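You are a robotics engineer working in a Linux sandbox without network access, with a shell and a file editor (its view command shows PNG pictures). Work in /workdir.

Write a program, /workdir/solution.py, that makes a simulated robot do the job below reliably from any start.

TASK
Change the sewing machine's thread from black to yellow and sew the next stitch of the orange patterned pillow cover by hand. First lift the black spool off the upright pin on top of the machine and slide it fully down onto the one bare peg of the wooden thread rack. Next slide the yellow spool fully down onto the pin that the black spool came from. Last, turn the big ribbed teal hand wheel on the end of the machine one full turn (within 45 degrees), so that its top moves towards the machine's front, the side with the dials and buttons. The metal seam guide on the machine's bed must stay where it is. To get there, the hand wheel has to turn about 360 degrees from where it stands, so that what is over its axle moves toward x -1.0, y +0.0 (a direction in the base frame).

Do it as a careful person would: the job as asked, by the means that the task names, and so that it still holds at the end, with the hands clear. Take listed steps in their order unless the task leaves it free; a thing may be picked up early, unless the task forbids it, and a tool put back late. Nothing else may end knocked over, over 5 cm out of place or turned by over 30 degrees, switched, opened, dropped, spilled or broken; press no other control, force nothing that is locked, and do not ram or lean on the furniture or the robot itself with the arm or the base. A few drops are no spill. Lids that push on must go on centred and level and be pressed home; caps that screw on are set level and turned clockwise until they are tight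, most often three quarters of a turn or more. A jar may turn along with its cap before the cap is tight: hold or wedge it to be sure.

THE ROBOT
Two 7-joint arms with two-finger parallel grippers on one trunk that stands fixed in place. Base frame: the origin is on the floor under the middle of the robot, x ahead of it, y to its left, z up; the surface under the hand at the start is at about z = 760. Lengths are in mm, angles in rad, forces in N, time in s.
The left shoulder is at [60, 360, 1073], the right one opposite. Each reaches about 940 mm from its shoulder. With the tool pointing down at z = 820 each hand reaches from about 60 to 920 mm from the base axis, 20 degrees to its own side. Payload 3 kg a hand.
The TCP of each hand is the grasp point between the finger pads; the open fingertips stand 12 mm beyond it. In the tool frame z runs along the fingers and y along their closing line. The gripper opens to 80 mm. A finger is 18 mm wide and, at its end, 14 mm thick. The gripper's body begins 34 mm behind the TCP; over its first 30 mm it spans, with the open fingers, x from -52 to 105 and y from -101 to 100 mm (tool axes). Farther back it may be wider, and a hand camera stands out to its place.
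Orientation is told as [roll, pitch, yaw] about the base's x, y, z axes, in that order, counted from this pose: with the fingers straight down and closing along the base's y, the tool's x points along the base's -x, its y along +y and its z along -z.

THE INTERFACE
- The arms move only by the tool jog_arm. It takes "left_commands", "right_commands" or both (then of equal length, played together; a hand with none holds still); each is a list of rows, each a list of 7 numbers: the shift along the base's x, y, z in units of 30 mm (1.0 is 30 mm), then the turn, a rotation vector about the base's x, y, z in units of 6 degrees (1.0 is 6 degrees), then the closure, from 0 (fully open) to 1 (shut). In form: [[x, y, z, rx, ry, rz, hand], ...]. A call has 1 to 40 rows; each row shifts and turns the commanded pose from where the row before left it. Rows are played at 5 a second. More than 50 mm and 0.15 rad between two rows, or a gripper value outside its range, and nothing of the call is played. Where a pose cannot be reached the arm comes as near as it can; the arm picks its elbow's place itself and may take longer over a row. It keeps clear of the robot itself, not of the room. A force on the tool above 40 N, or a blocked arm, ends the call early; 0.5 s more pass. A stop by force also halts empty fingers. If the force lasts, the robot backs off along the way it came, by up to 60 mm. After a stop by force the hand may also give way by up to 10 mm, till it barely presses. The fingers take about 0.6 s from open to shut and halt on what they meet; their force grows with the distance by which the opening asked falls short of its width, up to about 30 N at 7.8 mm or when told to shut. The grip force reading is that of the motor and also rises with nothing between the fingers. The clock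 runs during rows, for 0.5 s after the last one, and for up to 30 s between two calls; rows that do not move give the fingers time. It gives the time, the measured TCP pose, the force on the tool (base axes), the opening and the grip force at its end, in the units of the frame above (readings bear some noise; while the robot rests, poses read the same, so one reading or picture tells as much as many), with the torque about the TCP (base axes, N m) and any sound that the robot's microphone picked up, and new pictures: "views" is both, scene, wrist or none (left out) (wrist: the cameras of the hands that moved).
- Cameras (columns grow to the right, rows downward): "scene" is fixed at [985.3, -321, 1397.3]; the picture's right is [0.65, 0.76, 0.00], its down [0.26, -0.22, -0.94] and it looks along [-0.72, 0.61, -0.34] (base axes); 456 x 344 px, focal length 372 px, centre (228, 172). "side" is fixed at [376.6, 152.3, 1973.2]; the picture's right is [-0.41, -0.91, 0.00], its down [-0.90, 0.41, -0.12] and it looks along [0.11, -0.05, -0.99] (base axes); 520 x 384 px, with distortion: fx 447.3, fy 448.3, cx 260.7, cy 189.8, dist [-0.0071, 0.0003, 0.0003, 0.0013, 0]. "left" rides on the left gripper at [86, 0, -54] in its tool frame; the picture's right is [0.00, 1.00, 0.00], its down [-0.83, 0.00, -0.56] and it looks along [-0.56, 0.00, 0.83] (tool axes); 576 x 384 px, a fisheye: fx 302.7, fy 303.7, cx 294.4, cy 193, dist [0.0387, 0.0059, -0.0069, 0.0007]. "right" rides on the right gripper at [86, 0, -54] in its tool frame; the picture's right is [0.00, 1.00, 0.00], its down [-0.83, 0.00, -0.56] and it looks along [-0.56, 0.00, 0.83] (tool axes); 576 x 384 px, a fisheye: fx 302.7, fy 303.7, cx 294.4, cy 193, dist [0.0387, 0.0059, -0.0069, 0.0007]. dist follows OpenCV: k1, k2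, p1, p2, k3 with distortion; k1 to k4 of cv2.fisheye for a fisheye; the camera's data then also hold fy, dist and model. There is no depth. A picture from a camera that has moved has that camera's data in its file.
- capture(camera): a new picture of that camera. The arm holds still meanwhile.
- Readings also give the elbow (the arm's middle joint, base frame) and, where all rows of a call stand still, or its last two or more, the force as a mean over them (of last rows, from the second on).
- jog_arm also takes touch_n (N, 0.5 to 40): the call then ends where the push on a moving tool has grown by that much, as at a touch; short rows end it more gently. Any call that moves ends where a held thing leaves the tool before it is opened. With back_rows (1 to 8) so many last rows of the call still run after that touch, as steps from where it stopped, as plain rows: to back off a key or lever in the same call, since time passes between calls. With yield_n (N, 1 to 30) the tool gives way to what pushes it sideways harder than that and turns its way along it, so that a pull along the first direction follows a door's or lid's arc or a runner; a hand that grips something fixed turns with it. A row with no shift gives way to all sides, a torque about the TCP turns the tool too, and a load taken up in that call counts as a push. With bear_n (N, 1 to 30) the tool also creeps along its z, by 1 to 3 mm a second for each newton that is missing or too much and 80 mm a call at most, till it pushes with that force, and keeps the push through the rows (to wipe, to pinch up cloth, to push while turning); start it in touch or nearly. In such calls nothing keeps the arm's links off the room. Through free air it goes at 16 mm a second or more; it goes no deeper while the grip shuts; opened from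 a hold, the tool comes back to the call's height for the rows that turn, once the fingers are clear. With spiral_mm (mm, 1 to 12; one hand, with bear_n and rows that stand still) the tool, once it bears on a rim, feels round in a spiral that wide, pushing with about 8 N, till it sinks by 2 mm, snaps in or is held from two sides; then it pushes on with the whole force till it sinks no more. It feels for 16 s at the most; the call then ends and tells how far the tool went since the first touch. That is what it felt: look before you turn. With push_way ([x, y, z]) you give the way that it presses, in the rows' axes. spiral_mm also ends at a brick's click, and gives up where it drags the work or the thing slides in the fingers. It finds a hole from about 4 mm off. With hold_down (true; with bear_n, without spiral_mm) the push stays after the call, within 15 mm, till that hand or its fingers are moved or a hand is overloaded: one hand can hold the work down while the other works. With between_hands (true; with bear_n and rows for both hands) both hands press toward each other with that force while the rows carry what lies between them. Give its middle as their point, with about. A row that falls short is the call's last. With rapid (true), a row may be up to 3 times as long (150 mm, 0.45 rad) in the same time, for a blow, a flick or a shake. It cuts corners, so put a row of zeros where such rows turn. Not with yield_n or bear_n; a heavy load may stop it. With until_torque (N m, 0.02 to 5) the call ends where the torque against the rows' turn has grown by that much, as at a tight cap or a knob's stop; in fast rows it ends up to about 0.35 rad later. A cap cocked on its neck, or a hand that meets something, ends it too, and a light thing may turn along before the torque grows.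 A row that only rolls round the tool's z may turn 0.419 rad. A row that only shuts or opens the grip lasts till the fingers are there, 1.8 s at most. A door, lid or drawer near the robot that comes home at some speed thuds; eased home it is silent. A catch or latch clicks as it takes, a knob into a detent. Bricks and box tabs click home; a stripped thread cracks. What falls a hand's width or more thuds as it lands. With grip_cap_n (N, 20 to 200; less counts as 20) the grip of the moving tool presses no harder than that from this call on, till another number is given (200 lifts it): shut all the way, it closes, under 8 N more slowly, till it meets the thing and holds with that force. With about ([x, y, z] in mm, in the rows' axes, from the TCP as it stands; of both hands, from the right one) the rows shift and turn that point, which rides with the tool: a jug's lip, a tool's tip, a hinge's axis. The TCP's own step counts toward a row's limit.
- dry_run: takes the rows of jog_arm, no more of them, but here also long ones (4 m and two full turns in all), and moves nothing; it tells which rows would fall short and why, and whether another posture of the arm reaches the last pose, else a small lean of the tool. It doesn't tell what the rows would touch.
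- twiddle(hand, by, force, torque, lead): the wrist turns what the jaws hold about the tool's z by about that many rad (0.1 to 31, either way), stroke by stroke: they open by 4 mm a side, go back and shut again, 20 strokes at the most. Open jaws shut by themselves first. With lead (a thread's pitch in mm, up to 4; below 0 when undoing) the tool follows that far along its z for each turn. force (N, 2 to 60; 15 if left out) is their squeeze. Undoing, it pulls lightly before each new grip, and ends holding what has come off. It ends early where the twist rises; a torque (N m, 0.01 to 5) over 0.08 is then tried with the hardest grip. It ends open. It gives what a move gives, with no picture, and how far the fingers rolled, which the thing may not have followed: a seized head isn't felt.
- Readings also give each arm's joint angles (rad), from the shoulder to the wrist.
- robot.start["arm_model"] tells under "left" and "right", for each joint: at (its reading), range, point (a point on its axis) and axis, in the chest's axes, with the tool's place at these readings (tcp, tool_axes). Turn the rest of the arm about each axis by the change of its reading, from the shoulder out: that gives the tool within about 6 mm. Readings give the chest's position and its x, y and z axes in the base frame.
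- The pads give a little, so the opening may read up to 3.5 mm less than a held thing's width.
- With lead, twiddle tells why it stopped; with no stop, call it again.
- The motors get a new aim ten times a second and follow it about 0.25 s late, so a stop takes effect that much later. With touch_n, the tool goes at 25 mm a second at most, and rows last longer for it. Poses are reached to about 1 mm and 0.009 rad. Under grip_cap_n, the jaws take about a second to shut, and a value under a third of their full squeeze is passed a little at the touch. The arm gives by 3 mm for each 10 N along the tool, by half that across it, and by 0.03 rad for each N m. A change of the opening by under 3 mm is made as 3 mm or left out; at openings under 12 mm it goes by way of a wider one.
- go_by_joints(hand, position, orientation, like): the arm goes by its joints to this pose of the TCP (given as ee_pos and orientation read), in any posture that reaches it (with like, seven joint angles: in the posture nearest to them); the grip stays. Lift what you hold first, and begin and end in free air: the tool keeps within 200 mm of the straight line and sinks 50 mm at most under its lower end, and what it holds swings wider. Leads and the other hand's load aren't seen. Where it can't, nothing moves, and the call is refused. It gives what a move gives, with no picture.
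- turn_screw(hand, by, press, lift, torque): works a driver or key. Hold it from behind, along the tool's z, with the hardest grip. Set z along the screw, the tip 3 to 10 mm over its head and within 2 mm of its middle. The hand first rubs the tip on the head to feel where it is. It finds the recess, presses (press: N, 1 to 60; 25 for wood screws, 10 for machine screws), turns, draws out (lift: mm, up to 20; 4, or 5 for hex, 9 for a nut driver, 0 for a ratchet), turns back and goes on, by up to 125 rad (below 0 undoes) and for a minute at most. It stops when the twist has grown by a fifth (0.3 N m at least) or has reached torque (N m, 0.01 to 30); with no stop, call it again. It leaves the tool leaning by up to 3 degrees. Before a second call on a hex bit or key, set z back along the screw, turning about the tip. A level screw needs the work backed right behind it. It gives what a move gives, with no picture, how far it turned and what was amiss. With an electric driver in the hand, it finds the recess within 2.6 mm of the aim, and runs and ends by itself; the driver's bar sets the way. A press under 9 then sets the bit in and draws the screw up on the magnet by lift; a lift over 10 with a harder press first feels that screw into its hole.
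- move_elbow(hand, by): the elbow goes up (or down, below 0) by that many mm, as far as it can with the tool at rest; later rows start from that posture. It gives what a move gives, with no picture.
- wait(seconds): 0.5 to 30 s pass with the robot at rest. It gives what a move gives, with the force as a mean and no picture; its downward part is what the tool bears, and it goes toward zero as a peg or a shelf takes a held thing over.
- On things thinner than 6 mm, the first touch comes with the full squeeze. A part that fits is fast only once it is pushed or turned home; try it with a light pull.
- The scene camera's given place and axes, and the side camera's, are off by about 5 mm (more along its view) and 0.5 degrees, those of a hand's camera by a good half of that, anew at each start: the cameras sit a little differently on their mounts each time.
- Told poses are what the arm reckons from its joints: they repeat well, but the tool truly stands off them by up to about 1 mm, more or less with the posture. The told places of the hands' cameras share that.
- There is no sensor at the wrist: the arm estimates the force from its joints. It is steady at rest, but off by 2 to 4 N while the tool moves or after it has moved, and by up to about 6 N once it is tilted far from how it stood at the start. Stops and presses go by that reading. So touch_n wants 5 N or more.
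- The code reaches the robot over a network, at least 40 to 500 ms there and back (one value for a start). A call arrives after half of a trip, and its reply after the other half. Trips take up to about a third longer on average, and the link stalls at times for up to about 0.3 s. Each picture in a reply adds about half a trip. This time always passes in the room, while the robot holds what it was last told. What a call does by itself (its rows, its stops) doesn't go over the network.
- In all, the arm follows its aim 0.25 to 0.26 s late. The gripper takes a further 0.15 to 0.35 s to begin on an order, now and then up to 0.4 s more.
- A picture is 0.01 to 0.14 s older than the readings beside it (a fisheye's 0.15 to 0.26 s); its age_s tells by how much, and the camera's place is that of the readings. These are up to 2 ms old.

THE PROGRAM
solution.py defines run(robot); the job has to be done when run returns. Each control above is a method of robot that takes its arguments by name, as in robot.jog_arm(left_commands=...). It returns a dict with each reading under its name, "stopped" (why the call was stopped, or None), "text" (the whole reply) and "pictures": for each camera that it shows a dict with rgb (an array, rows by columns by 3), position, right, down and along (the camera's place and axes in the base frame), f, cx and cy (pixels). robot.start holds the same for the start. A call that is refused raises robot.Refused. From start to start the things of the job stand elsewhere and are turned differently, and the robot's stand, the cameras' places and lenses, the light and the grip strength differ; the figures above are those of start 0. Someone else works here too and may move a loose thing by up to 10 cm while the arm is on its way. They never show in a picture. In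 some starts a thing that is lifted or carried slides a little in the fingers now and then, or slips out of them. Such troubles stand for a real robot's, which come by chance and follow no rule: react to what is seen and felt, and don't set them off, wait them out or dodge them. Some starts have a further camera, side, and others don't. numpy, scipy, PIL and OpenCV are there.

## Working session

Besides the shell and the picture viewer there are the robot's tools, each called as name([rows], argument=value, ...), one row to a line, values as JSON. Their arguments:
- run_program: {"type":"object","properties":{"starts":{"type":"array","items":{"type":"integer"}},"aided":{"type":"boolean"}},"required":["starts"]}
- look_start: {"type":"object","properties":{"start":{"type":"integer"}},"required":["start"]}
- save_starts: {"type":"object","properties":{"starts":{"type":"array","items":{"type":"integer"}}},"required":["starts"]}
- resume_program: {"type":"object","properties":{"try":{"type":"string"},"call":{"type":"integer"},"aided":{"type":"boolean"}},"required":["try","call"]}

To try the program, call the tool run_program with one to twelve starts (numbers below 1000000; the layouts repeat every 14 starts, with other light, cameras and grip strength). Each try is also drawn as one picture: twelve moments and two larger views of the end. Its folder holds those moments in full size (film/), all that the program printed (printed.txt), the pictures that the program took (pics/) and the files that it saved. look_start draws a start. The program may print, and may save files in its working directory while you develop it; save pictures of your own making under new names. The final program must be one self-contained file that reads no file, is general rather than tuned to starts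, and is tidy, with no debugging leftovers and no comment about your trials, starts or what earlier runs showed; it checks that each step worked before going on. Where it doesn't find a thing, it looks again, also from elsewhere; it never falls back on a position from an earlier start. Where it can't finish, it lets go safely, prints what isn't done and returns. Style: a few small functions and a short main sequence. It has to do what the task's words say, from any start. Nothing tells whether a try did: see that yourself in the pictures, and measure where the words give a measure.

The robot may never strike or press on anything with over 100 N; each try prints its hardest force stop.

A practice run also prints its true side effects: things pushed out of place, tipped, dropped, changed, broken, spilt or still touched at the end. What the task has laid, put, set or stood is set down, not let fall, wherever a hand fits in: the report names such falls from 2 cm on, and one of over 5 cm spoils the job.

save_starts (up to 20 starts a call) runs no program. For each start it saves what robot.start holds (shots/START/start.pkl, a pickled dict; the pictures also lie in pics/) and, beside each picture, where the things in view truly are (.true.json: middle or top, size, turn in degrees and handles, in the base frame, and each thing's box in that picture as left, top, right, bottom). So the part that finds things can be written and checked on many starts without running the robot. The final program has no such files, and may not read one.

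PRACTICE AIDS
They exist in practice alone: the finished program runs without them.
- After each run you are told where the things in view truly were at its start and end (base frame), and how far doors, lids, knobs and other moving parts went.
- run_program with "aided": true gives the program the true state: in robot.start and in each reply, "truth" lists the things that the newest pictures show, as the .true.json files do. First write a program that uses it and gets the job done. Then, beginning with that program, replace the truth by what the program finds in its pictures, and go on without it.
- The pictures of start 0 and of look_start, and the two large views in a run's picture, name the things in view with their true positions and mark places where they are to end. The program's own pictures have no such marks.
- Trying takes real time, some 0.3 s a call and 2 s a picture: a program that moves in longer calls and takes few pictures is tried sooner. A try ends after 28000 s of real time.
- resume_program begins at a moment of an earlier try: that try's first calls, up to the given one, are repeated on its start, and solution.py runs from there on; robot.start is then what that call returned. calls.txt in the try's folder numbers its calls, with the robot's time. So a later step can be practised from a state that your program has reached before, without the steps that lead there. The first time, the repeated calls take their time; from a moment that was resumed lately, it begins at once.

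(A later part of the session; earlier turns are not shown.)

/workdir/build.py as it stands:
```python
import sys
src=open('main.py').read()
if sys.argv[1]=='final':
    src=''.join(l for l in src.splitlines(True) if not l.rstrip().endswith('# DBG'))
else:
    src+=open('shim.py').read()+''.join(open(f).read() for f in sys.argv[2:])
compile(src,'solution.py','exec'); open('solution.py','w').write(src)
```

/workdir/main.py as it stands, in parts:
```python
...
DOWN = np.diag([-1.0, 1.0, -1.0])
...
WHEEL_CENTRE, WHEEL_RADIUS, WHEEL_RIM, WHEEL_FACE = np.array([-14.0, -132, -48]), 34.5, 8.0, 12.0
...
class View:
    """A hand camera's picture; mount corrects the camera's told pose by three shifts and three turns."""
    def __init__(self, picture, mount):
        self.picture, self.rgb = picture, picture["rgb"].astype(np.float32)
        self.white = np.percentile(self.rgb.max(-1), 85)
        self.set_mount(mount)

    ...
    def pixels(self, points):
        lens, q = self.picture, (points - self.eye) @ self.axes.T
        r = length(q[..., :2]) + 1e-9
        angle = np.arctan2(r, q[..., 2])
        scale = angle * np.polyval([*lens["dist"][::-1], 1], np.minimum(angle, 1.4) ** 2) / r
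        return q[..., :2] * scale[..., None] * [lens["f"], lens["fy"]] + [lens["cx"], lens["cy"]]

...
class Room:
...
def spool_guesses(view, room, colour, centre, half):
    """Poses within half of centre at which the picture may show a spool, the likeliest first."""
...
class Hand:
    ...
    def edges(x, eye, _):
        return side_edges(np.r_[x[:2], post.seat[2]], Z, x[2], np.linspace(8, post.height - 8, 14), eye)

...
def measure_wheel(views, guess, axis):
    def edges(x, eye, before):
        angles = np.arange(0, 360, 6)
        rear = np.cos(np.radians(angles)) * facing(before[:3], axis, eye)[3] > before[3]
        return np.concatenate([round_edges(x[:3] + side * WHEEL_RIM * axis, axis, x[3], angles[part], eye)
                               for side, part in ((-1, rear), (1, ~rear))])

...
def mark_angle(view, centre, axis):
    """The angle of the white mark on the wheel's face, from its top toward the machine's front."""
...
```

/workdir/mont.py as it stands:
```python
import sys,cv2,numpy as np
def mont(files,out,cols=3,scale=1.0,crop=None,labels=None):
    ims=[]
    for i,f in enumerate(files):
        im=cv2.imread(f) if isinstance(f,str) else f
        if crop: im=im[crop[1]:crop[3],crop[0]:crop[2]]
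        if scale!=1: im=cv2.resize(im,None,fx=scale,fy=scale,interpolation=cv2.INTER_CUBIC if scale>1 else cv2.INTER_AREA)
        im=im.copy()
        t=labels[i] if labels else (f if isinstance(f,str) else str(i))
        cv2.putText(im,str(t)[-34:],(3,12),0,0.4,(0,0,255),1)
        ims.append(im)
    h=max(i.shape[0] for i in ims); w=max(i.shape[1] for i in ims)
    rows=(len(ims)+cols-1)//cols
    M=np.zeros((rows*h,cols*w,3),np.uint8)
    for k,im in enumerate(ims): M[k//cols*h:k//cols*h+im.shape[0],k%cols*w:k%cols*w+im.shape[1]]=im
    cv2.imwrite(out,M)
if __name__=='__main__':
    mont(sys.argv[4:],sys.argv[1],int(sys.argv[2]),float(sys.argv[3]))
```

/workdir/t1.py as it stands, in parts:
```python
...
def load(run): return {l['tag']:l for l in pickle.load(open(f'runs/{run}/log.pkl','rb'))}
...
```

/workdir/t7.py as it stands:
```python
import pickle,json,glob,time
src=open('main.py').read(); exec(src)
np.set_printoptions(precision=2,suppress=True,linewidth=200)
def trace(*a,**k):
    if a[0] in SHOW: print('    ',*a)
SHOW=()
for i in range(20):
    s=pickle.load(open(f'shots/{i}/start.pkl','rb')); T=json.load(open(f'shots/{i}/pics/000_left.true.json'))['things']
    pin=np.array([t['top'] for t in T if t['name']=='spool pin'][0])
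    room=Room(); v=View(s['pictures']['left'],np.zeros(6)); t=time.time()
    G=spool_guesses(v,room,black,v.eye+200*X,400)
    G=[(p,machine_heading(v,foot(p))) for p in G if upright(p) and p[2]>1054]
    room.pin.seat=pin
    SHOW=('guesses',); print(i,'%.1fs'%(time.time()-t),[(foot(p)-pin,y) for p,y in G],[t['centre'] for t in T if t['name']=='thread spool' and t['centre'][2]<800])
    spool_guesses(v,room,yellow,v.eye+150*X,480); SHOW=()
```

```bash
cd /workdir && sed -n 470,650p main.py
```

```text
        """The arm's distance from the obstacles at each pose; minus infinity where that is out of its reach."""
        gap = (self.reading("grip_width") if opening is None else opening) / 2
        balls = [HAND_BALLS] + [block((-9, s * gap, -8), (9, s * (gap + 14), 12), 0) for s in (-1, 1)]
        balls += [block((-11, s * gap, -34), (11, s * (gap + 24), -16), 0) for s in (-1, 1)]
        if self.hold is not None:
            balls.append([(*(self.hold[:3] + s * self.hold[3:]), FLANGE_RADIUS) for s in (-0.63, 0, 0.63)])
        balls, axes = np.concatenate(balls), tool_axes(poses[:, 3:])
        hand = self.room.distance(poses[:, None, :3] + balls[:, :3] @ axes.transpose(0, 2, 1)) - balls[:, 3]
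        flange = poses[:, :3] - 210 * axes[:, :, 2]
        wrist = flange + 88 * facing(flange, axes[:, :, 2], self.shoulder)[0]
        span, way = length(wrist - self.shoulder)[:, None], unit(wrist - self.shoulder)
        along = np.clip((span ** 2 + 327 ** 2 - 393 ** 2) / (2 * span), -327, 327)
        elbow = self.shoulder + along * way + np.sqrt(327 ** 2 - along ** 2) * unit(Z - way[:, 2:] * way)
        forearm = self.room.distance(np.linspace(wrist, elbow, 8, axis=1)) - 68
        twist = self.sign * (poses[:, 5] - np.degrees(np.arctan2(way[:, 1], way[:, 0])))
        in_reach = (span[:, 0] > 215) & (span[:, 0] < 712) & (twist > -200) & (twist < 108)
        return np.where(in_reach, np.minimum(hand.min(1), forearm.min(1)), -np.inf)

    def reaches(self, *goals):
        poses = self.between(goals, 150.0, 30.0)
        return len(poses) < 2 or "every row is in reach" in self.robot.dry_run(**self.rows(poses[:41]))["text"]

    def way_to(self, goal):
        """The lowest way to the goal that keeps off the obstacles and that the arm can follow, or None."""
        start, top = self.aim, max(self.aim[2], goal[2])
        ways = [[goal]] + [[raised(via, top - via[2]), goal] for via in np.linspace(start, goal, 5)[[2, 1, 3, 0, 4]]]
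        for height in np.arange(top + 40, max(top + 41, 1330), 60):
            over_start, over_goal = raised(start, height - start[2]), raised(goal, height - goal[2])
            ways.append([over_start, over_goal, goal])
            ways.append([over_start, np.r_[over_goal[:3], start[3:]], over_goal, goal])
        wanted = 12 if self.hold is None else 25
        for way in ways:
            poses = self.between(way, 15.0)
            gaps = self.clearance(poses)
            needed = np.minimum(*(np.clip(gaps[k] + 0.2 * length(poses[:, :3] - poses[k, :3]), -30, wanted)
                                  for k in (0, -1)))
            if np.all((gaps >= needed - 1) | (np.isinf(gaps) & np.isinf(gaps[0]))) and self.reaches(*way):
                return way
        return None

    def travel(self, *choices, look=False):
        """Go to the first of these poses to which there is a clear way."""
        for goal in choices[:8]:
            way = self.way_to(goal)
            if way is not None:
                return self.move(*way, look=look)
        raise Trouble(f"the {self.side} arm has no clear way")

    def viewpoints(self, target, distance, attitudes, sideways=0.0):
        """Poses, the nearest first, from which the camera has a clear sight of the target, also from a step aside."""
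        poses = np.array([np.r_[target - tool_axes(angles) @ (CAMERA_PLACE + (distance + more) * CAMERA_WAY), angles]
                          for more in (0, 40, 90, 150, 230) for angles in attitudes])
        aside = np.pad(sideways * tool_axes(poses[:, 3:])[:, :, 1], ((0, 0), (0, 3)))
        clear = np.minimum(self.clearance(poses + aside), self.clearance(poses - aside)) > 10
        return [pose for pose in poses[clear]
                if self.room.in_sight(pose[:3] + tool_axes(pose[3:]) @ CAMERA_PLACE, target)]

    def look_aside(self, by):
        """Pictures from a step to either side; the hand then returns for a third."""
        here, aside = self.aim, np.r_[by * self.aim_axes[:, 1], 0, 0, 0]
        return [self.move(pose, look=True) for pose in (here - aside, here + aside, here)]

    def overviews(self, near):
        """Pictures from high viewpoints all over the table, beginning with those that look toward near."""
        poses = [np.array([x, y, 1240.0, 0, pitch, 0])
                 for x, pitch in ((330, 10), (500, 0), (680, 25)) for y in (-430, -140, 150, 440, 700)]
        for pose in sorted(poses, key=lambda pose: length(pose[:2] + [110, 0] - near[:2])):
            way = self.way_to(pose) if self.clearance(pose[None])[0] > 10 and self.sign * pose[1] > -200 else None
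            if way is not None:
                yield self.move(*way, look=True)

    def park(self):
        self.travel(np.array([300.0, 600 * self.sign, 1250, 0, 0, 0]))


# ---------------------------------------------------------------- finding things

def find_machine(hand):
    room = hand.room
    for view in hand.overviews(np.array([640, 250])):
        for pose in spool_guesses(view, room, black, view.eye + 200 * X, 400):
            yaw = machine_heading(view, foot(pose))
            if upright(pose) and pose[2] > room.table + MACHINE_HEIGHT and yaw is not None:
                room.pin.seat, room.pin.yaw, room.black.pose = foot(pose), yaw, pose
                return
    raise NotFound("the machine with the black spool was not found")


def find_rack(hand):
    room = hand.room
    for view in hand.overviews(np.array([400, 100]) if room.rack is None else room.rack):
        if room.see_rack(view, 480) is not None:
            return
    raise NotFound("the rack with its bare peg was not found")


def adjust_mount(views, sites):
    """The camera's mounting error that makes its views of the rack's bores agree, or None if they don't."""
    seen = []
    for view in views:
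        tops = spool_tops(view, sites.mean(0), 150)
        gaps = length(sites[:, None] - tops)
        taken = np.flatnonzero(gaps.min(1, initial=99) < 18)
        if len(taken) < 5:
            return None
        seen.append((taken, view.pixels(tops[gaps.argmin(1)[taken]])))

    def misses(x):
        for view in views:
            view.set_mount(x[:6])
        points = sites + x[6:].reshape(-1, 3)
        return np.concatenate([(v.pixels(points[k]) - uv).ravel() for v, (k, uv) in zip(views, seen)]
                              + [x[:3] / 40, x[3:6] / 4, x[6:] / 500])

    fit = least_squares(misses, np.zeros(6 + sites.size), loss="soft_l1", f_scale=0.3)
    trace("mount", fit.x[:6], np.percentile(np.abs(fit.fun), [50, 90, 100]), [len(k) for k, _ in seen])  # DBG
    height = np.median(sites[:, 2] + fit.x[8::3])
    return (fit.x[:6], height) if np.percentile(np.abs(fit.fun), 90) < 0.5 else None


def calibrate(hand):
    """Measure how the hand's camera sits on its mount, from several views of the spools on the rack."""
    room = hand.room
    for _ in range(3):
        find_rack(hand)
        views = []
        for distance, pitch, yaw in ((280, 0, 0), (200, 0, 50), (190, 25, 0), (200, 0, -55), (220, 15, -110)):
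            attitudes = [(0, pitch, hand.sign * (yaw - less)) for less in (0, 20)]
            views.append(hand.travel(*hand.viewpoints(room.rack, distance, attitudes), look=True))
        found = adjust_mount(views, room.sites())
        if found is not None:
            hand.mount, hand.calibrated, room.table = found[0], True, found[1] - RACK_HEIGHT
            views[0].set_mount(hand.mount)
            room.see_rack(views[0], 170)
            return
    raise NotFound("the views of the rack did not agree")


def inspect(hand, spool, guess):
    """Look closely from three places at where a spool may be. Returns its pose, or None if it isn't there."""
    room = hand.room
    attitudes = [(0, pitch, room.pin.yaw + yaw) for pitch in (0, 25, -20) for yaw in (0, -45, 45, -90, 90)]
    poses = hand.viewpoints(guess[:3], 165, attitudes, 35)
    if not poses:
        return None
    hand.travel(*poses)
    views = hand.look_aside(35)
    starts = spool_guesses(views[-1], room, spool.colour, guess, 60)[:2] + [guess]
    for start in starts:
        sight = np.r_[unit(start[:3] - views[-1].eye), 0, 0, 0]
        starts_along = start + np.outer(sorted(range(-40, 21, 2), key=abs), sight)
        scores = sum(likeness(view, spool.colour, starts_along) for view in views)
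        pose, support = fit_spool(views, spool.colour, starts_along[np.argmax(scores > scores.max() - 0.1)])
        if support > 0.55:
            pose[3:] *= np.sign(pose[5])
            if room.pin.bears(pose) or (spool is room.black and length(foot(pose) - room.pin.seat) < 20):
                place_machine(room, views[-1], pose)
            return pose
    return None


def place_machine(room, view, pose):
    """Refine the machine's place from a spool that stands on its pin."""
    yaw = machine_heading(view, foot(pose))
    if upright(pose) and yaw is not None:
        room.pin.seat, room.pin.yaw = pose[:3] - SPOOL_HALF * Z, yaw


def find_spool(hand, spool, near):
    """Measure where the spool is: first where it was last known to be, else anywhere in sight."""
    last, spool.pose, tried = spool.pose, None, []
    if last is not None:
        spool.pose = inspect(hand, spool, last)
        if spool.pose is not None:
            return
    for view in hand.overviews(near):
        for guess in spool_guesses(view, hand.room, spool.colour, view.eye + 150 * X, 480)[:3]:
            if all(length(guess[:3] - other[:3]) > 25 for other in tried):
                tried.append(guess)
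                spool.pose = inspect(hand, spool, guess)
                if spool.pose is not None:
```

```bash
cd /workdir && sed -n 650,692p main.py; sed -i 's/self.white = np.percentile(self.rgb.max(-1), 85)/self.white = float(np.percentile(self.rgb.max(-1), 85))/' main.py && python t7.py
```

```text
                if spool.pose is not None:
                    return
    raise NotFound(f"the {spool.name} was not found")


def measure_hold(hand, spool, view):
    """Measure how the spool sits in the fingers, where it may have slid or swung."""
    fits = [fit_spool([view], spool.colour, hand.held_pose())]
    if fits[0][1] < 0.7:
        upper = np.degrees(np.arctan2(hand.hold[3], -hand.hold[5]))
        holds = []
        for tilt, along, across in product(np.radians(upper + np.arange(-84, 85, 6)), range(-38, 20, 2),
                                           range(-12, 13, 3)):
            axis = np.array([np.sin(tilt), 0, -np.cos(tilt)])
            holds.append((along * axis + across * np.cross(axis, Y), SPOOL_HALF * axis))
        poses = (np.array(holds) @ hand.axes.T).reshape(-1, 6) + np.r_[hand.place, 0, 0, 0]
        scores = likeness(view, spool.colour, poses)
        for _ in range(8):
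            best = poses[scores.argmax()]
            fits.append(fit_spool([view], spool.colour, best))
            scores[length(poses - best) < 7] = -1
    pose, support = max(fits, key=lambda fit: fit[1])
    if support < 0.4:
        raise Trouble("the spool's seat in the fingers could not be made out")
    hand.take_hold(pose)
    trace("HOLD", hand.hold, support)  # DBG


def measure_post(post, views):
    def edges(x, eye, _):
        return side_edges(np.r_[x[:2], post.seat[2]], Z, x[2], np.linspace(8, post.height - 8, 14), eye)

    x, support = fit_edges(views, blue, edges, np.r_[post.seat[:2], post.radius], np.array([5, 5, 0.3]))
    trace("post", x - np.r_[post.seat[:2], 0], support, views=views, edges=lambda eye: edges(x, eye, x))  # DBG
    if support > 0.5:
        post.seat = np.r_[x[:2], post.seat[2]]


# ---------------------------------------------------------------- handling spools

def carrying_pose(hand, point, yaw):
    """The tool pose that has the held spool upright with its foot at point."""
    axis = DOWN @ hand.hold[3:]
0 1.2s [(array([-5.3, -1.7,  0. ]), np.float64(-0.970892979075086)), (array([369.7, -58.7,   0. ]), None), (array([228.7, -31.7,   0. ]), None), (array([369.7, 136.3,   0. ]), None), (array([ 225.7, -115.7,    0. ]), None), (array([369.7,  55.3,   0. ]), None), (array([228.7,  52.3,   0. ]), None), (array([213.7, 151.3,   0. ]), None), (array([ 369.7, -109.7,    0. ]), None), (array([228.7,  28.3,   0. ]), None), (array([213.7, -70.7,   0. ]), None), (array([228.7, 112.3,   0. ]), None), (array([369.7,  22.3,   0. ]), None), (array([369.7, 184.3,   0. ]), None)] [[438.0, 177.0, 788.0]]
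     guesses [(0.34, [436, 174, 788, 0, 0, 28]), (0.19, [436, 174, 770, -7, 27, 0])]
1 1.0s [(array([-1.7,  3.6,  0. ]), np.float64(-0.33931423664864435)), (array([-154.7,   42.6,    0. ]), np.float64(-136.12588749327034)), (array([-154.7,  105.6,    0. ]), np.float64(-161.29940842369186)), (array([286.3, 276.6,   0. ]), None), (array([280.3, -74.4,   0. ]), None), (array([283.3, -23.4,   0. ]), None), (array([283.3, 165.6,   0. ]), None)] [[531.0, 200.0, 788.0]]
     guesses [(0.37, [533, 205, 788, 0, 0, 28]), (0.2, [524, 214, 770, -20, 20, 0])]
2 1.4s [(array([ 3.4, -2.5,  0. ]), np.float64(-1.1952430858447882)), (array([-164.6,   87.5,    0. ]), None)] [[481.0, 174.0, 788.0]]
     guesses [(0.42, [479, 172, 788, 0, 0, 28]), (0.2, [479, 172, 770, -20, 20, 0])]
3 1.3s [(array([-2. ,  1.1,  0. ]), np.float64(1.882344286090472)), (array([-194. ,   73.1,    0. ]), None)] [[530.0, 295.0, 788.0]]
     guesses [(0.38, [530, 294, 788, 0, 0, 28]), (0.21, [542, 294, 770, 28, 0, 0])]
4 1.3s [(array([-2. , -7.3,  0. ]), np.float64(-0.2839303132795582)), (array([-5. , -7.3,  0. ]), np.float64(-2.0392217213630452)), (array([-182. ,  100.7,    0. ]), np.float64(-159.9994402569881))] [[464.0, 312.0, 788.0]]
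     guesses []
5 1.1s [(array([-7.9, -4. ,  0. ]), np.float64(0.4996628182585571)), (array([313.1,  -7. ,   0. ]), None), (array([313.1, -58. ,   0. ]), None), (array([310.1, 179. ,   0. ]), None), (array([310.1, 287. ,   0. ]), None), (array([313.1,  98. ,   0. ]), None), (array([310.1, 218. ,   0. ]), None), (array([313.1,  65. ,   0. ]), None)] [[442.0, 228.0, 788.0]]
     guesses [(0.32, [433, 221, 788, 0, 0, 28]), (0.17, [436, 209, 770, -7, 27, 0])]
6 1.0s [(array([-1.7, -2.1,  0. ]), np.float64(-0.4979158284047922)), (array([-154.7,  126.9,    0. ]), None), (array([256.3, 189.9,   0. ]), None), (array([-148.7,  156.9,    0. ]), None)] [[496.0, 393.0, 788.0]]
     guesses []
7 1.5s [(array([-2.5, -0.5,  0. ]), np.float64(-0.4172332478990042)), (array([-155.5,  134.5,    0. ]), None)] [[490.0, 248.0, 788.0]]
     guesses [(0.58, [488, 246, 788, 0, 0, 28]), (0.24, [488, 246, 770, -14, 24, 0])]
8 1.1s [(array([ 2.7, -0.4,  0. ]), np.float64(-0.11974568386985679)), (array([-153.3,   80.6,    0. ]), None), (array([245.7, -45.4,   0. ]), None)] [[467.0, 320.0, 788.0]]
     guesses []
9 1.0s [(array([ 0.4, -1.7,  0. ]), np.float64(0.4763349978124962)), (array([267.4,  -7.7,   0. ]), None), (array([267.4,  55.3,   0. ]), None), (array([-131.6,  103.3,    0. ]), None)] [[430.0, 369.0, 788.0]]
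     guesses []
10 1.2s [(array([-0.7, -5. ,  0. ]), np.float64(1.156635222565944)), (array([-147.7,   61. ,    0. ]), None), (array([-147.7,   43. ,    0. ]), None)] [[483.0, 435.0, 788.0]]
     guesses []
11 1.2s [(array([-0.4,  0.6,  0. ]), np.float64(0.4756486233028334)), (array([-177.4,   78.6,    0. ]), np.float64(-158.422116279227)), (array([-174.4,   87.6,    0. ]), np.float64(-161.44185462165973))] [[427.0, 513.0, 788.0]]
     guesses [(0.32, [422, 513, 788, 0, 0, 28]), (0.18, [422, 513, 770, 14, 24, 0])]
12 1.6s [(array([-2.3,  0.4,  0. ]), np.float64(0.2980678332034193)), (array([-176.3,  114.4,    0. ]), None)] [[476.0, 298.0, 788.0]]
     guesses [(0.32, [474, 297, 788, 0, 0, 28]), (0.17, [465, 306, 770, -20, 20, 0])]
13 1.2s [(array([-1.4, -1.2,  0. ]), np.float64(0.42003298454126836))] [[470.0, 304.0, 788.0]]
     guesses []
14 1.2s [(array([-4.3, -1.3,  0. ]), np.float64(0.26442685374551506)), (array([199.7, 244.7,   0. ]), None), (array([-166.3,  103.7,    0. ]), None), (array([202.7,  88.7,   0. ]), None), (array([202.7,  -4.3,   0. ]), None)] [[438.0, 177.0, 788.0]]
     guesses [(0.63, [434, 172, 788, 0, 0, 28]), (0.35, [425, 187, 770, -14, 24, 0])]
15 1.0s [(array([-1.5, -1.7,  0. ]), np.float64(1.0098743131704424)), (array([-139.5,  109.3,    0. ]), np.float64(-164.53646630363937)), (array([286.5, -13.7,   0. ]), None), (array([286.5, 166.3,   0. ]), None), (array([286.5,  58.3,   0. ]), None), (array([286.5,  88.3,   0. ]), None)] [[531.0, 200.0, 788.0]]
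     guesses [(0.26, [530, 196, 788, 0, 0, 28]), (0.15, [530, 187, 770, -7, 27, 0])]
16 0.9s [(array([ 1.1, -1. ,  0. ]), np.float64(0.28614126420271124)), (array([316.1, -16. ,   0. ]), None), (array([316.1,  83. ,   0. ]), None), (array([316.1,  53. ,   0. ]), None), (array([316.1, 149. ,   0. ]), None)] [[481.0, 174.0, 788.0]]
     guesses []
17 1.0s [(array([-1.7, -3.2,  0. ]), np.float64(1.3649051428608876))] [[530.0, 295.0, 788.0]]
     guesses [(0.31, [530, 290, 788, 0, 0, 28]), (0.17, [512, 308, 770, -20, 20, 0])]
18 1.1s [(array([-4.5, -2.4,  0. ]), np.float64(0.3403386549115236)), (array([-148.5,  129.6,    0. ]), None), (array([289.5,  15.6,   0. ]), None), (array([289.5, 120.6,   0. ]), None), (array([286.5, -41.4,   0. ]), None), (array([289.5, 201.6,   0. ]), None), (array([289.5,  87.6,   0. ]), None), (array([-61.5, 540.6,   0. ]), None)] [[464.0, 312.0, 788.0]]
     guesses []
19 1.6s [(array([-6. , -5.5,  0. ]), np.float64(0.9370572759337004)), (array([-162. ,  102.5,    0. ]), None)] [[442.0, 228.0, 788.0]]
     guesses [(0.26, [435, 222, 788, 0, 0, 28]), (0.16, [435, 222, 770, -24, 14, 0])]
```

```bash
cd /workdir && python -c "
from mont import mont
mont([f'shots/{i}/pics/000_left.png' for i in (0,4,5,6,11,13)],'view/a.png',3,1.0,None)
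"
```

```text
(no output)
```

View /workdir/view/a.png

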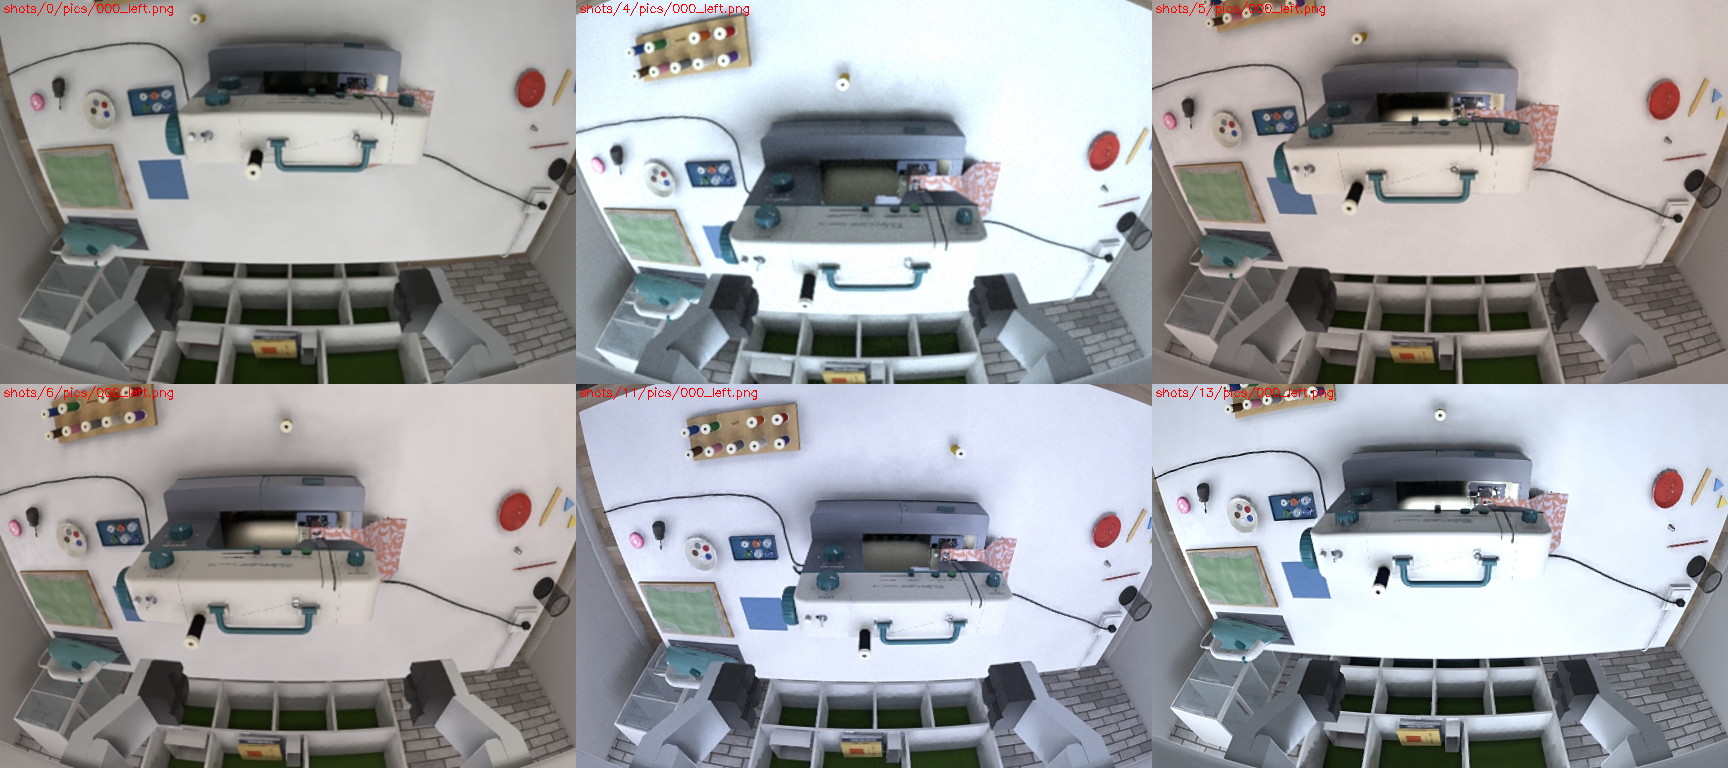

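```bash
cd /workdir && cat > t8.py <<'EOF'
import pickle,json,glob,time
src=open('main.py').read(); exec(src)
np.set_printoptions(precision=2,suppress=True,linewidth=200)
def trace(*a,**k):
    if a[0] in SHOW: print('    ',*a)
for s in (1,2,4,7):
    L=pickle.load(open(f'runs/006_start{s}/log.pkl','rb'))
    if s==1: print(L[0].keys(), [l['tag'] for l in L]); print(L[0]['truth'] if 'truth' in L[0] else None)
    T=json.load(open(f'shots/{s}/pics/000_left.true.json'))['things']
    pin=np.array([t['top'] for t in T if t['name']=='spool pin'][0])
    room=Room(); room.pin.seat=pin
    print('start',s,pin)
    for l in L:
        if l['tag'].startswith('survey') or l['tag'] in('yel_far','yel_up','black_rack'):
            v=View(l['pic'],np.zeros(6)); SHOW=('guesses',)
            print(l['tag'],l['p'])
            spool_guesses(v,room,yellow,v.eye+150*X,480)
            spool_guesses(v,room,black,v.eye+150*X,480)
    W=[l for l in L if l['tag'].startswith('w90')]
    SHOW=('wheel','mark')
    if W:
        views=[View(l['pic'],np.zeros(6)) for l in W]
        print([ (l['p'].round(), np.degrees(Rotation.from_matrix(l['R']@DOWN).as_euler('xyz')).round()) for l in W])
        c=measure_wheel(views,pin+WHEEL_CENTRE,-Y)
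        for l in L:
            if l['tag'].startswith('w'): print(l['tag']); mark_angle(View(l['pic'],np.zeros(6)),c,-Y) if l['tag'] not in ('w_open',) else None
EOF
python t8.py 2>&1 | cut -c1-330
```

```text
dict_keys(['tag', 'pic', 'p', 'R', 'truth', 'w']) ['survey2', 'survey1', 'cal0', 'cal1', 'cal2', 'cal3', 'cal4', 'cal5', 'black0', 'black1', 'black2', 'black_open', 'black_shut', 'black_lift', 'black_carry', 'black_rack', 'peg_v0', 'peg_v1', 'peg_v2', 'peg_half', 'peg_seat', 'peg_done', 'yel_far', 'yel0', 'yel1', 'yel2', 'yel_op
[{'name': 'thread spool', 'centre': [722.0, 272.0, 1082.0], 'size': [21.0, 21.0, 56.0], 'yaw': -90.0, 'tilt': 0, 'foot_top_z': [1054.0, 1110.0]}, {'name': 'middle front peg of the thread rack', 'top': [406.0, 0.0, 773.0], 'size': [24.0, 24.0], 'yaw': -90.0}, {'name': 'thread spool', 'centre': [531.0, 200.0, 788.0], 'size': [21.0
start 1 [ 722.  272. 1054.]
survey2 [ 479.6  280.2 1330. ]
     guesses [(0.23, [536, 212, 788, 0, 0, 28]), (0.14, [542, 200, 770, -24, 14, 0])]
     guesses [(1.0, [722, 275, 1082, 0, 0, 28]), (0.88, [724, 278, 1064, 28, 0, 0]), (0.61, [656, 389, 868, 0, 0, 28]), (0.54, [652, 383, 850, 14, 24, 0]), (0.53, [458, -106, 788, 0, 0, 28])]
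survey1 [ 309.9  150.3 1229.9]
     guesses [(0.74, [533, 204, 788, 0, 0, 28]), (0.49, [530, 204, 770, 27, 7, 0])]
     guesses [(0.68, [644, 492, 850, 27, 7, 0]), (0.61, [458, -104, 788, 0, 0, 28]), (0.51, [635, -278, 770, -7, 27, 0]), (0.5, [455, -102, 770, -20, 20, 0]), (0.49, [728, 184, 1082, 0, 0, 28])]
black_rack [405.3  -0.4 943.9]
     guesses [(1.0, [530, 204, 788, 0, 0, 28]), (0.65, [539, 210, 770, 20, 20, 0])]
     guesses [(0.73, [461, -105, 788, 0, 0, 28]), (0.65, [539, 3, 770, 0, 28, 0]), (0.65, [464, -108, 770, -20, 20, 0]), (0.62, [632, -276, 770, -7, 27, 0]), (0.57, [800, 105, 770, 24, 14, 0])]
yel_far [ 500.1  200.3 1000.5]
     guesses [(0.75, [532, 203, 788, 0, 0, 28]), (0.49, [538, 203, 770, 28, 0, 0])]
     guesses [(1.0, [406, -7, 788, 0, 0, 28]), (0.75, [406, -10, 770, 0, 28, 0]), (0.63, [649, 392, 868, 0, 0, 28]), (0.54, [646, 485, 850, 24, 14, 0]), (0.54, [640, -274, 770, 28, 0, 0])]
yel_up [ 531.6  200.4 1180.5]
     guesses [(1.0, [551, 150, 770, -24, 14, 0]), (0.65, [545, 156, 788, 0, 0, 28])]
     guesses [(0.59, [455, -108, 788, 0, 0, 28]), (0.54, [662, 498, 850, 28, 0, 0]), (0.5, [668, 204, 1064, 0, 28, 0]), (0.5, [668, 204, 1064, 0, 28, 0]), (0.47, [743, 26, 770, 0, 28, 0])]
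survey3 [ 400.2  450.9 1300.2]
     guesses [(0.9, [552, 151, 770, -24, 14, 0]), (0.58, [549, 151, 788, 0, 0, 28])]
     guesses [(0.92, [657, 502, 868, 0, 0, 28]), (0.84, [411, -5, 788, 0, 0, 28]), (0.74, [660, 502, 850, 28, 0, 0]), (0.72, [408, -2, 770, -7, 27, 0]), (0.45, [669, 433, 868, 0, 0, 28])]
[(array([ 707.,   50., 1007.]), array([-49., -90., 139.])), (array([ 707.,   50., 1006.]), array([90., -0., -0.])), (array([ 707.,   50., 1006.]), array([ -45.,   90., -135.]))]
     wheel [ 706.33  146.21 1003.28   37.19] [-1.67  6.21 -2.72] 0.29292244
w250
Traceback (most recent call last):
  File "/workdir/t8.py", line 26, in <module>
    if l['tag'].startswith('w'): print(l['tag']); mark_angle(View(l['pic'],np.zeros(6)),c,-Y) if l['tag'] not in ('w_open',) else None
                                                  ~~~~~~~~~~^^^^^^^^^^^^^^^^^^^^^^^^^^^^^^^^^
  File "<string>", line 939, in mark_angle
TypeError: unsupported operand type(s) for +: 'NoneType' and 'float'
```

```bash
cd /workdir && cat > dv.py <<'EOF'
import cv2, numpy as np
from mont import mont
def overlay(rgb, uv, zoom=3, pad=25, extra=None):
    lo=np.maximum(np.floor(uv.min(0)-pad),0).astype(int); hi=np.minimum(np.ceil(uv.max(0)+pad),[rgb.shape[1],rgb.shape[0]]).astype(int)
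    if (hi<=lo).any(): return np.zeros((50,50,3),np.uint8)
    im=cv2.resize(np.uint8(rgb[lo[1]:hi[1],lo[0]:hi[0]]),None,fx=zoom,fy=zoom,interpolation=cv2.INTER_CUBIC)
    for p in uv:
        q=((p-lo+0.5)*zoom-0.5); cv2.circle(im,(int(round(q[0])),int(round(q[1]))),1,(255,0,0),-1)
    return im
def sheet(ims,out,cols,labels=None):
    h=max(i.shape[0] for i in ims); w=max(i.shape[1] for i in ims); rows=-(-len(ims)//cols)
    S=np.zeros((rows*h,cols*w,3),np.uint8)
    for k,i in enumerate(ims):
        r,c=divmod(k,cols); S[r*h:r*h+i.shape[0],c*w:c*w+i.shape[1]]=i
        if labels: cv2.putText(S,str(labels[k]),(c*w+2,r*h+12),0,0.45,(255,0,255),1)
    cv2.imwrite(out,S[...,::-1])
EOF
cat > t9.py <<'EOF'
import pickle,json,glob,time
from dv import *
src=open('main.py').read(); exec(src)
np.set_printoptions(precision=2,suppress=True,linewidth=200)
ims=[]
def trace(*a,views=None,edges=None):
    print('    ',*a)
    if views:
        for v in views: ims.append(overlay(v.rgb,v.pixels(edges(v.eye)[:,0]),2,30))
for s in (1,2,4,7):
    L=pickle.load(open(f'runs/006_start{s}/log.pkl','rb'))
    T=json.load(open(f'shots/{s}/pics/000_left.true.json'))['things']
    pin=np.array([t['top'] for t in T if t['name']=='spool pin'][0])
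    W=[l for l in L if l['tag'].startswith('w90')]
    if W:
        views=[View(l['pic'],np.zeros(6)) for l in W]
        c=measure_wheel(views,pin+WHEEL_CENTRE,-Y)
sheet(ims,'view/a.png',3)
EOF
python t9.py
```

```text
     wheel [ 706.33  146.21 1003.28   37.19] [-1.67  6.21 -2.72] 0.29292244
     wheel [ 657.74   91.66 1006.78   34.73] [-0.26  1.66  0.78] 0.33768827
     wheel [ 658.32  138.42 1005.71   33.39] [ 0.32 -1.58 -0.29] 0.64366424
     wheel [ 658.19   88.93 1005.12   33.87] [ 0.19 -1.07 -0.88] 0.5304823
```

View /workdir/view/a.png

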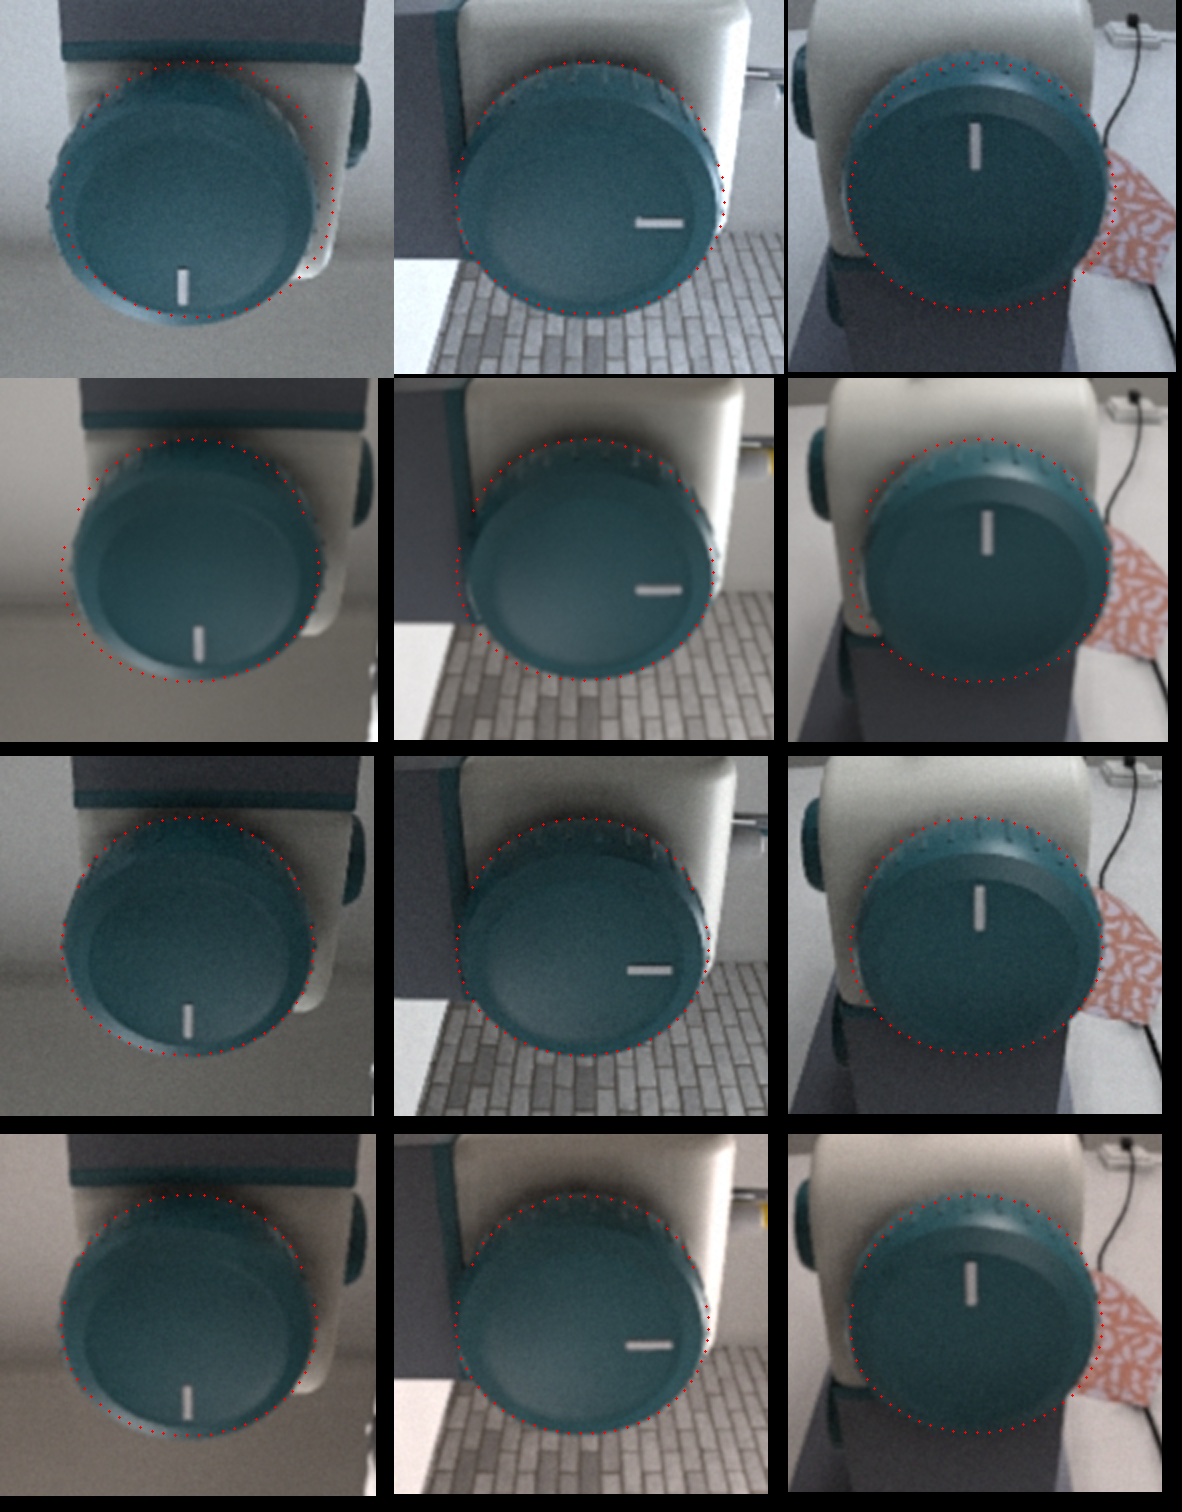

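```bash
cd /workdir && python build.py dev
```

```text
(no output)
```

run_program(starts=[0])

```text
start 0: the program ran to its end; ended at 290 s after 155 calls; force stops 0; side effects: none; picture: runs/007_start0/film.png
truly, at the start (base frame, mm): thread spool middle [622.0, 322.0, 1082.0], turned -90.0 degrees; middle front peg of the thread rack top [306.0, 50.0, 773.0], turned -90.0 degrees; thread spool middle [438.0, 177.0, 788.0], turned -58.0 degrees; spool pin top [622.0, 322.0, 1054.0], turned -90.0 degrees; hand wheel middle [608.0, 190.0, 1006.0], turned to 0.0 degrees (shut 0.0, open 360.0); magnetic seam guide middle [608.0, 476.0, 846.0], turned -90.0 degrees; carrying handle middle [635.0, 415.0, 1060.0], turned to -0.0 degrees (shut 0.0, open 90.0); winder spindle middle [592.0, 254.0, 1062.0], turned to -0.0 degrees (shut 0.0, open 360.0); take-up lever middle [559.0, 511.0, 1018.0], slid to -0.0 (shut -38.0, open 2.0); stitch pattern dial middle [551.0, 260.0, 1008.0], turned to -60.0 degrees (shut -60.0, open 60.0); speed slider middle [554.0, 402.0, 982.0], slid to 0.0 (shut 0.0, open 48.0); reverse button middle [558.0, 446.0, 981.0], slid to -0.0 (shut 0.0, open 4.0); thread tension dial middle [551.0, 545.0, 1008.0], turned to 0.0 degrees (shut -80.0, open 80.0); sew button middle [558.0, 476.0, 981.0], slid to -0.0 (shut 0.0, open 4.0)
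truly, at the end (base frame, mm): thread spool middle [304.0, 47.0, 802.0], turned -92.0 degrees; middle front peg of the thread rack top [304.0, 47.0, 773.0], turned -90.0 degrees; thread spool middle [622.0, 322.0, 1082.0], turned -70.0 degrees; spool pin top [622.0, 322.0, 1054.0], turned -90.0 degrees; hand wheel middle [608.0, 190.0, 1006.0], turned to 357.0 degrees (shut 0.0, open 360.0); magnetic seam guide middle [608.0, 476.0, 846.0], turned -90.0 degrees; thread tension dial middle [551.0, 545.0, 1008.0], turned to 0.0 degrees (shut -80.0, open 80.0); take-up lever middle [559.0, 511.0, 1019.0], slid to 0.3 (shut -38.0, open 2.0); sew button middle [558.0, 476.0, 981.0], slid to -0.0 (shut 0.0, open 4.0); reverse button middle [558.0, 446.0, 981.0], slid to -0.0 (shut 0.0, open 4.0); speed slider middle [554.0, 402.0, 982.0], slid to 0.0 (shut 0.0, open 48.0); carrying handle middle [635.0, 415.0, 1060.0], turned to -0.0 degrees (shut 0.0, open 90.0)
truly, parts that move: hand wheel turns from 0 (shut) to 360 (open) degrees: 0 at the start, 0 to 357 on the way, 357 at the end; carrying handle turns from 0 (shut) to 90 (open) degrees: -0 at the start, -0 to -0 on the way, -0 at the end; winder spindle turns from 0 (shut) to 360 (open) degrees: -0 at the start, -0 to -0 on the way, 0 at the end; take-up lever slides from -38 (shut) to 2 (open) mm: -0 at the start, -0.1 to 0.3 on the way, 0.3 at the end; stitch pattern dial turns from -60 (shut) to 60 (open) degrees: -60 at the start, -60 to -60 on the way, -60 at the end; speed slider slides from 0 (shut) to 48 (open) mm: 0 at the start, 0 to 0 on the way, 0 at the end; reverse button slides from 0 (shut) to 4 (open) mm: -0 at the start, -0 to -0 on the way, -0 at the end; thread tension dial turns from -80 (shut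) to 80 (open) degrees: 0 at the start, 0 to 0 on the way, 0 at the end
Trying again: the spool is not in the fingers.
Done.
```

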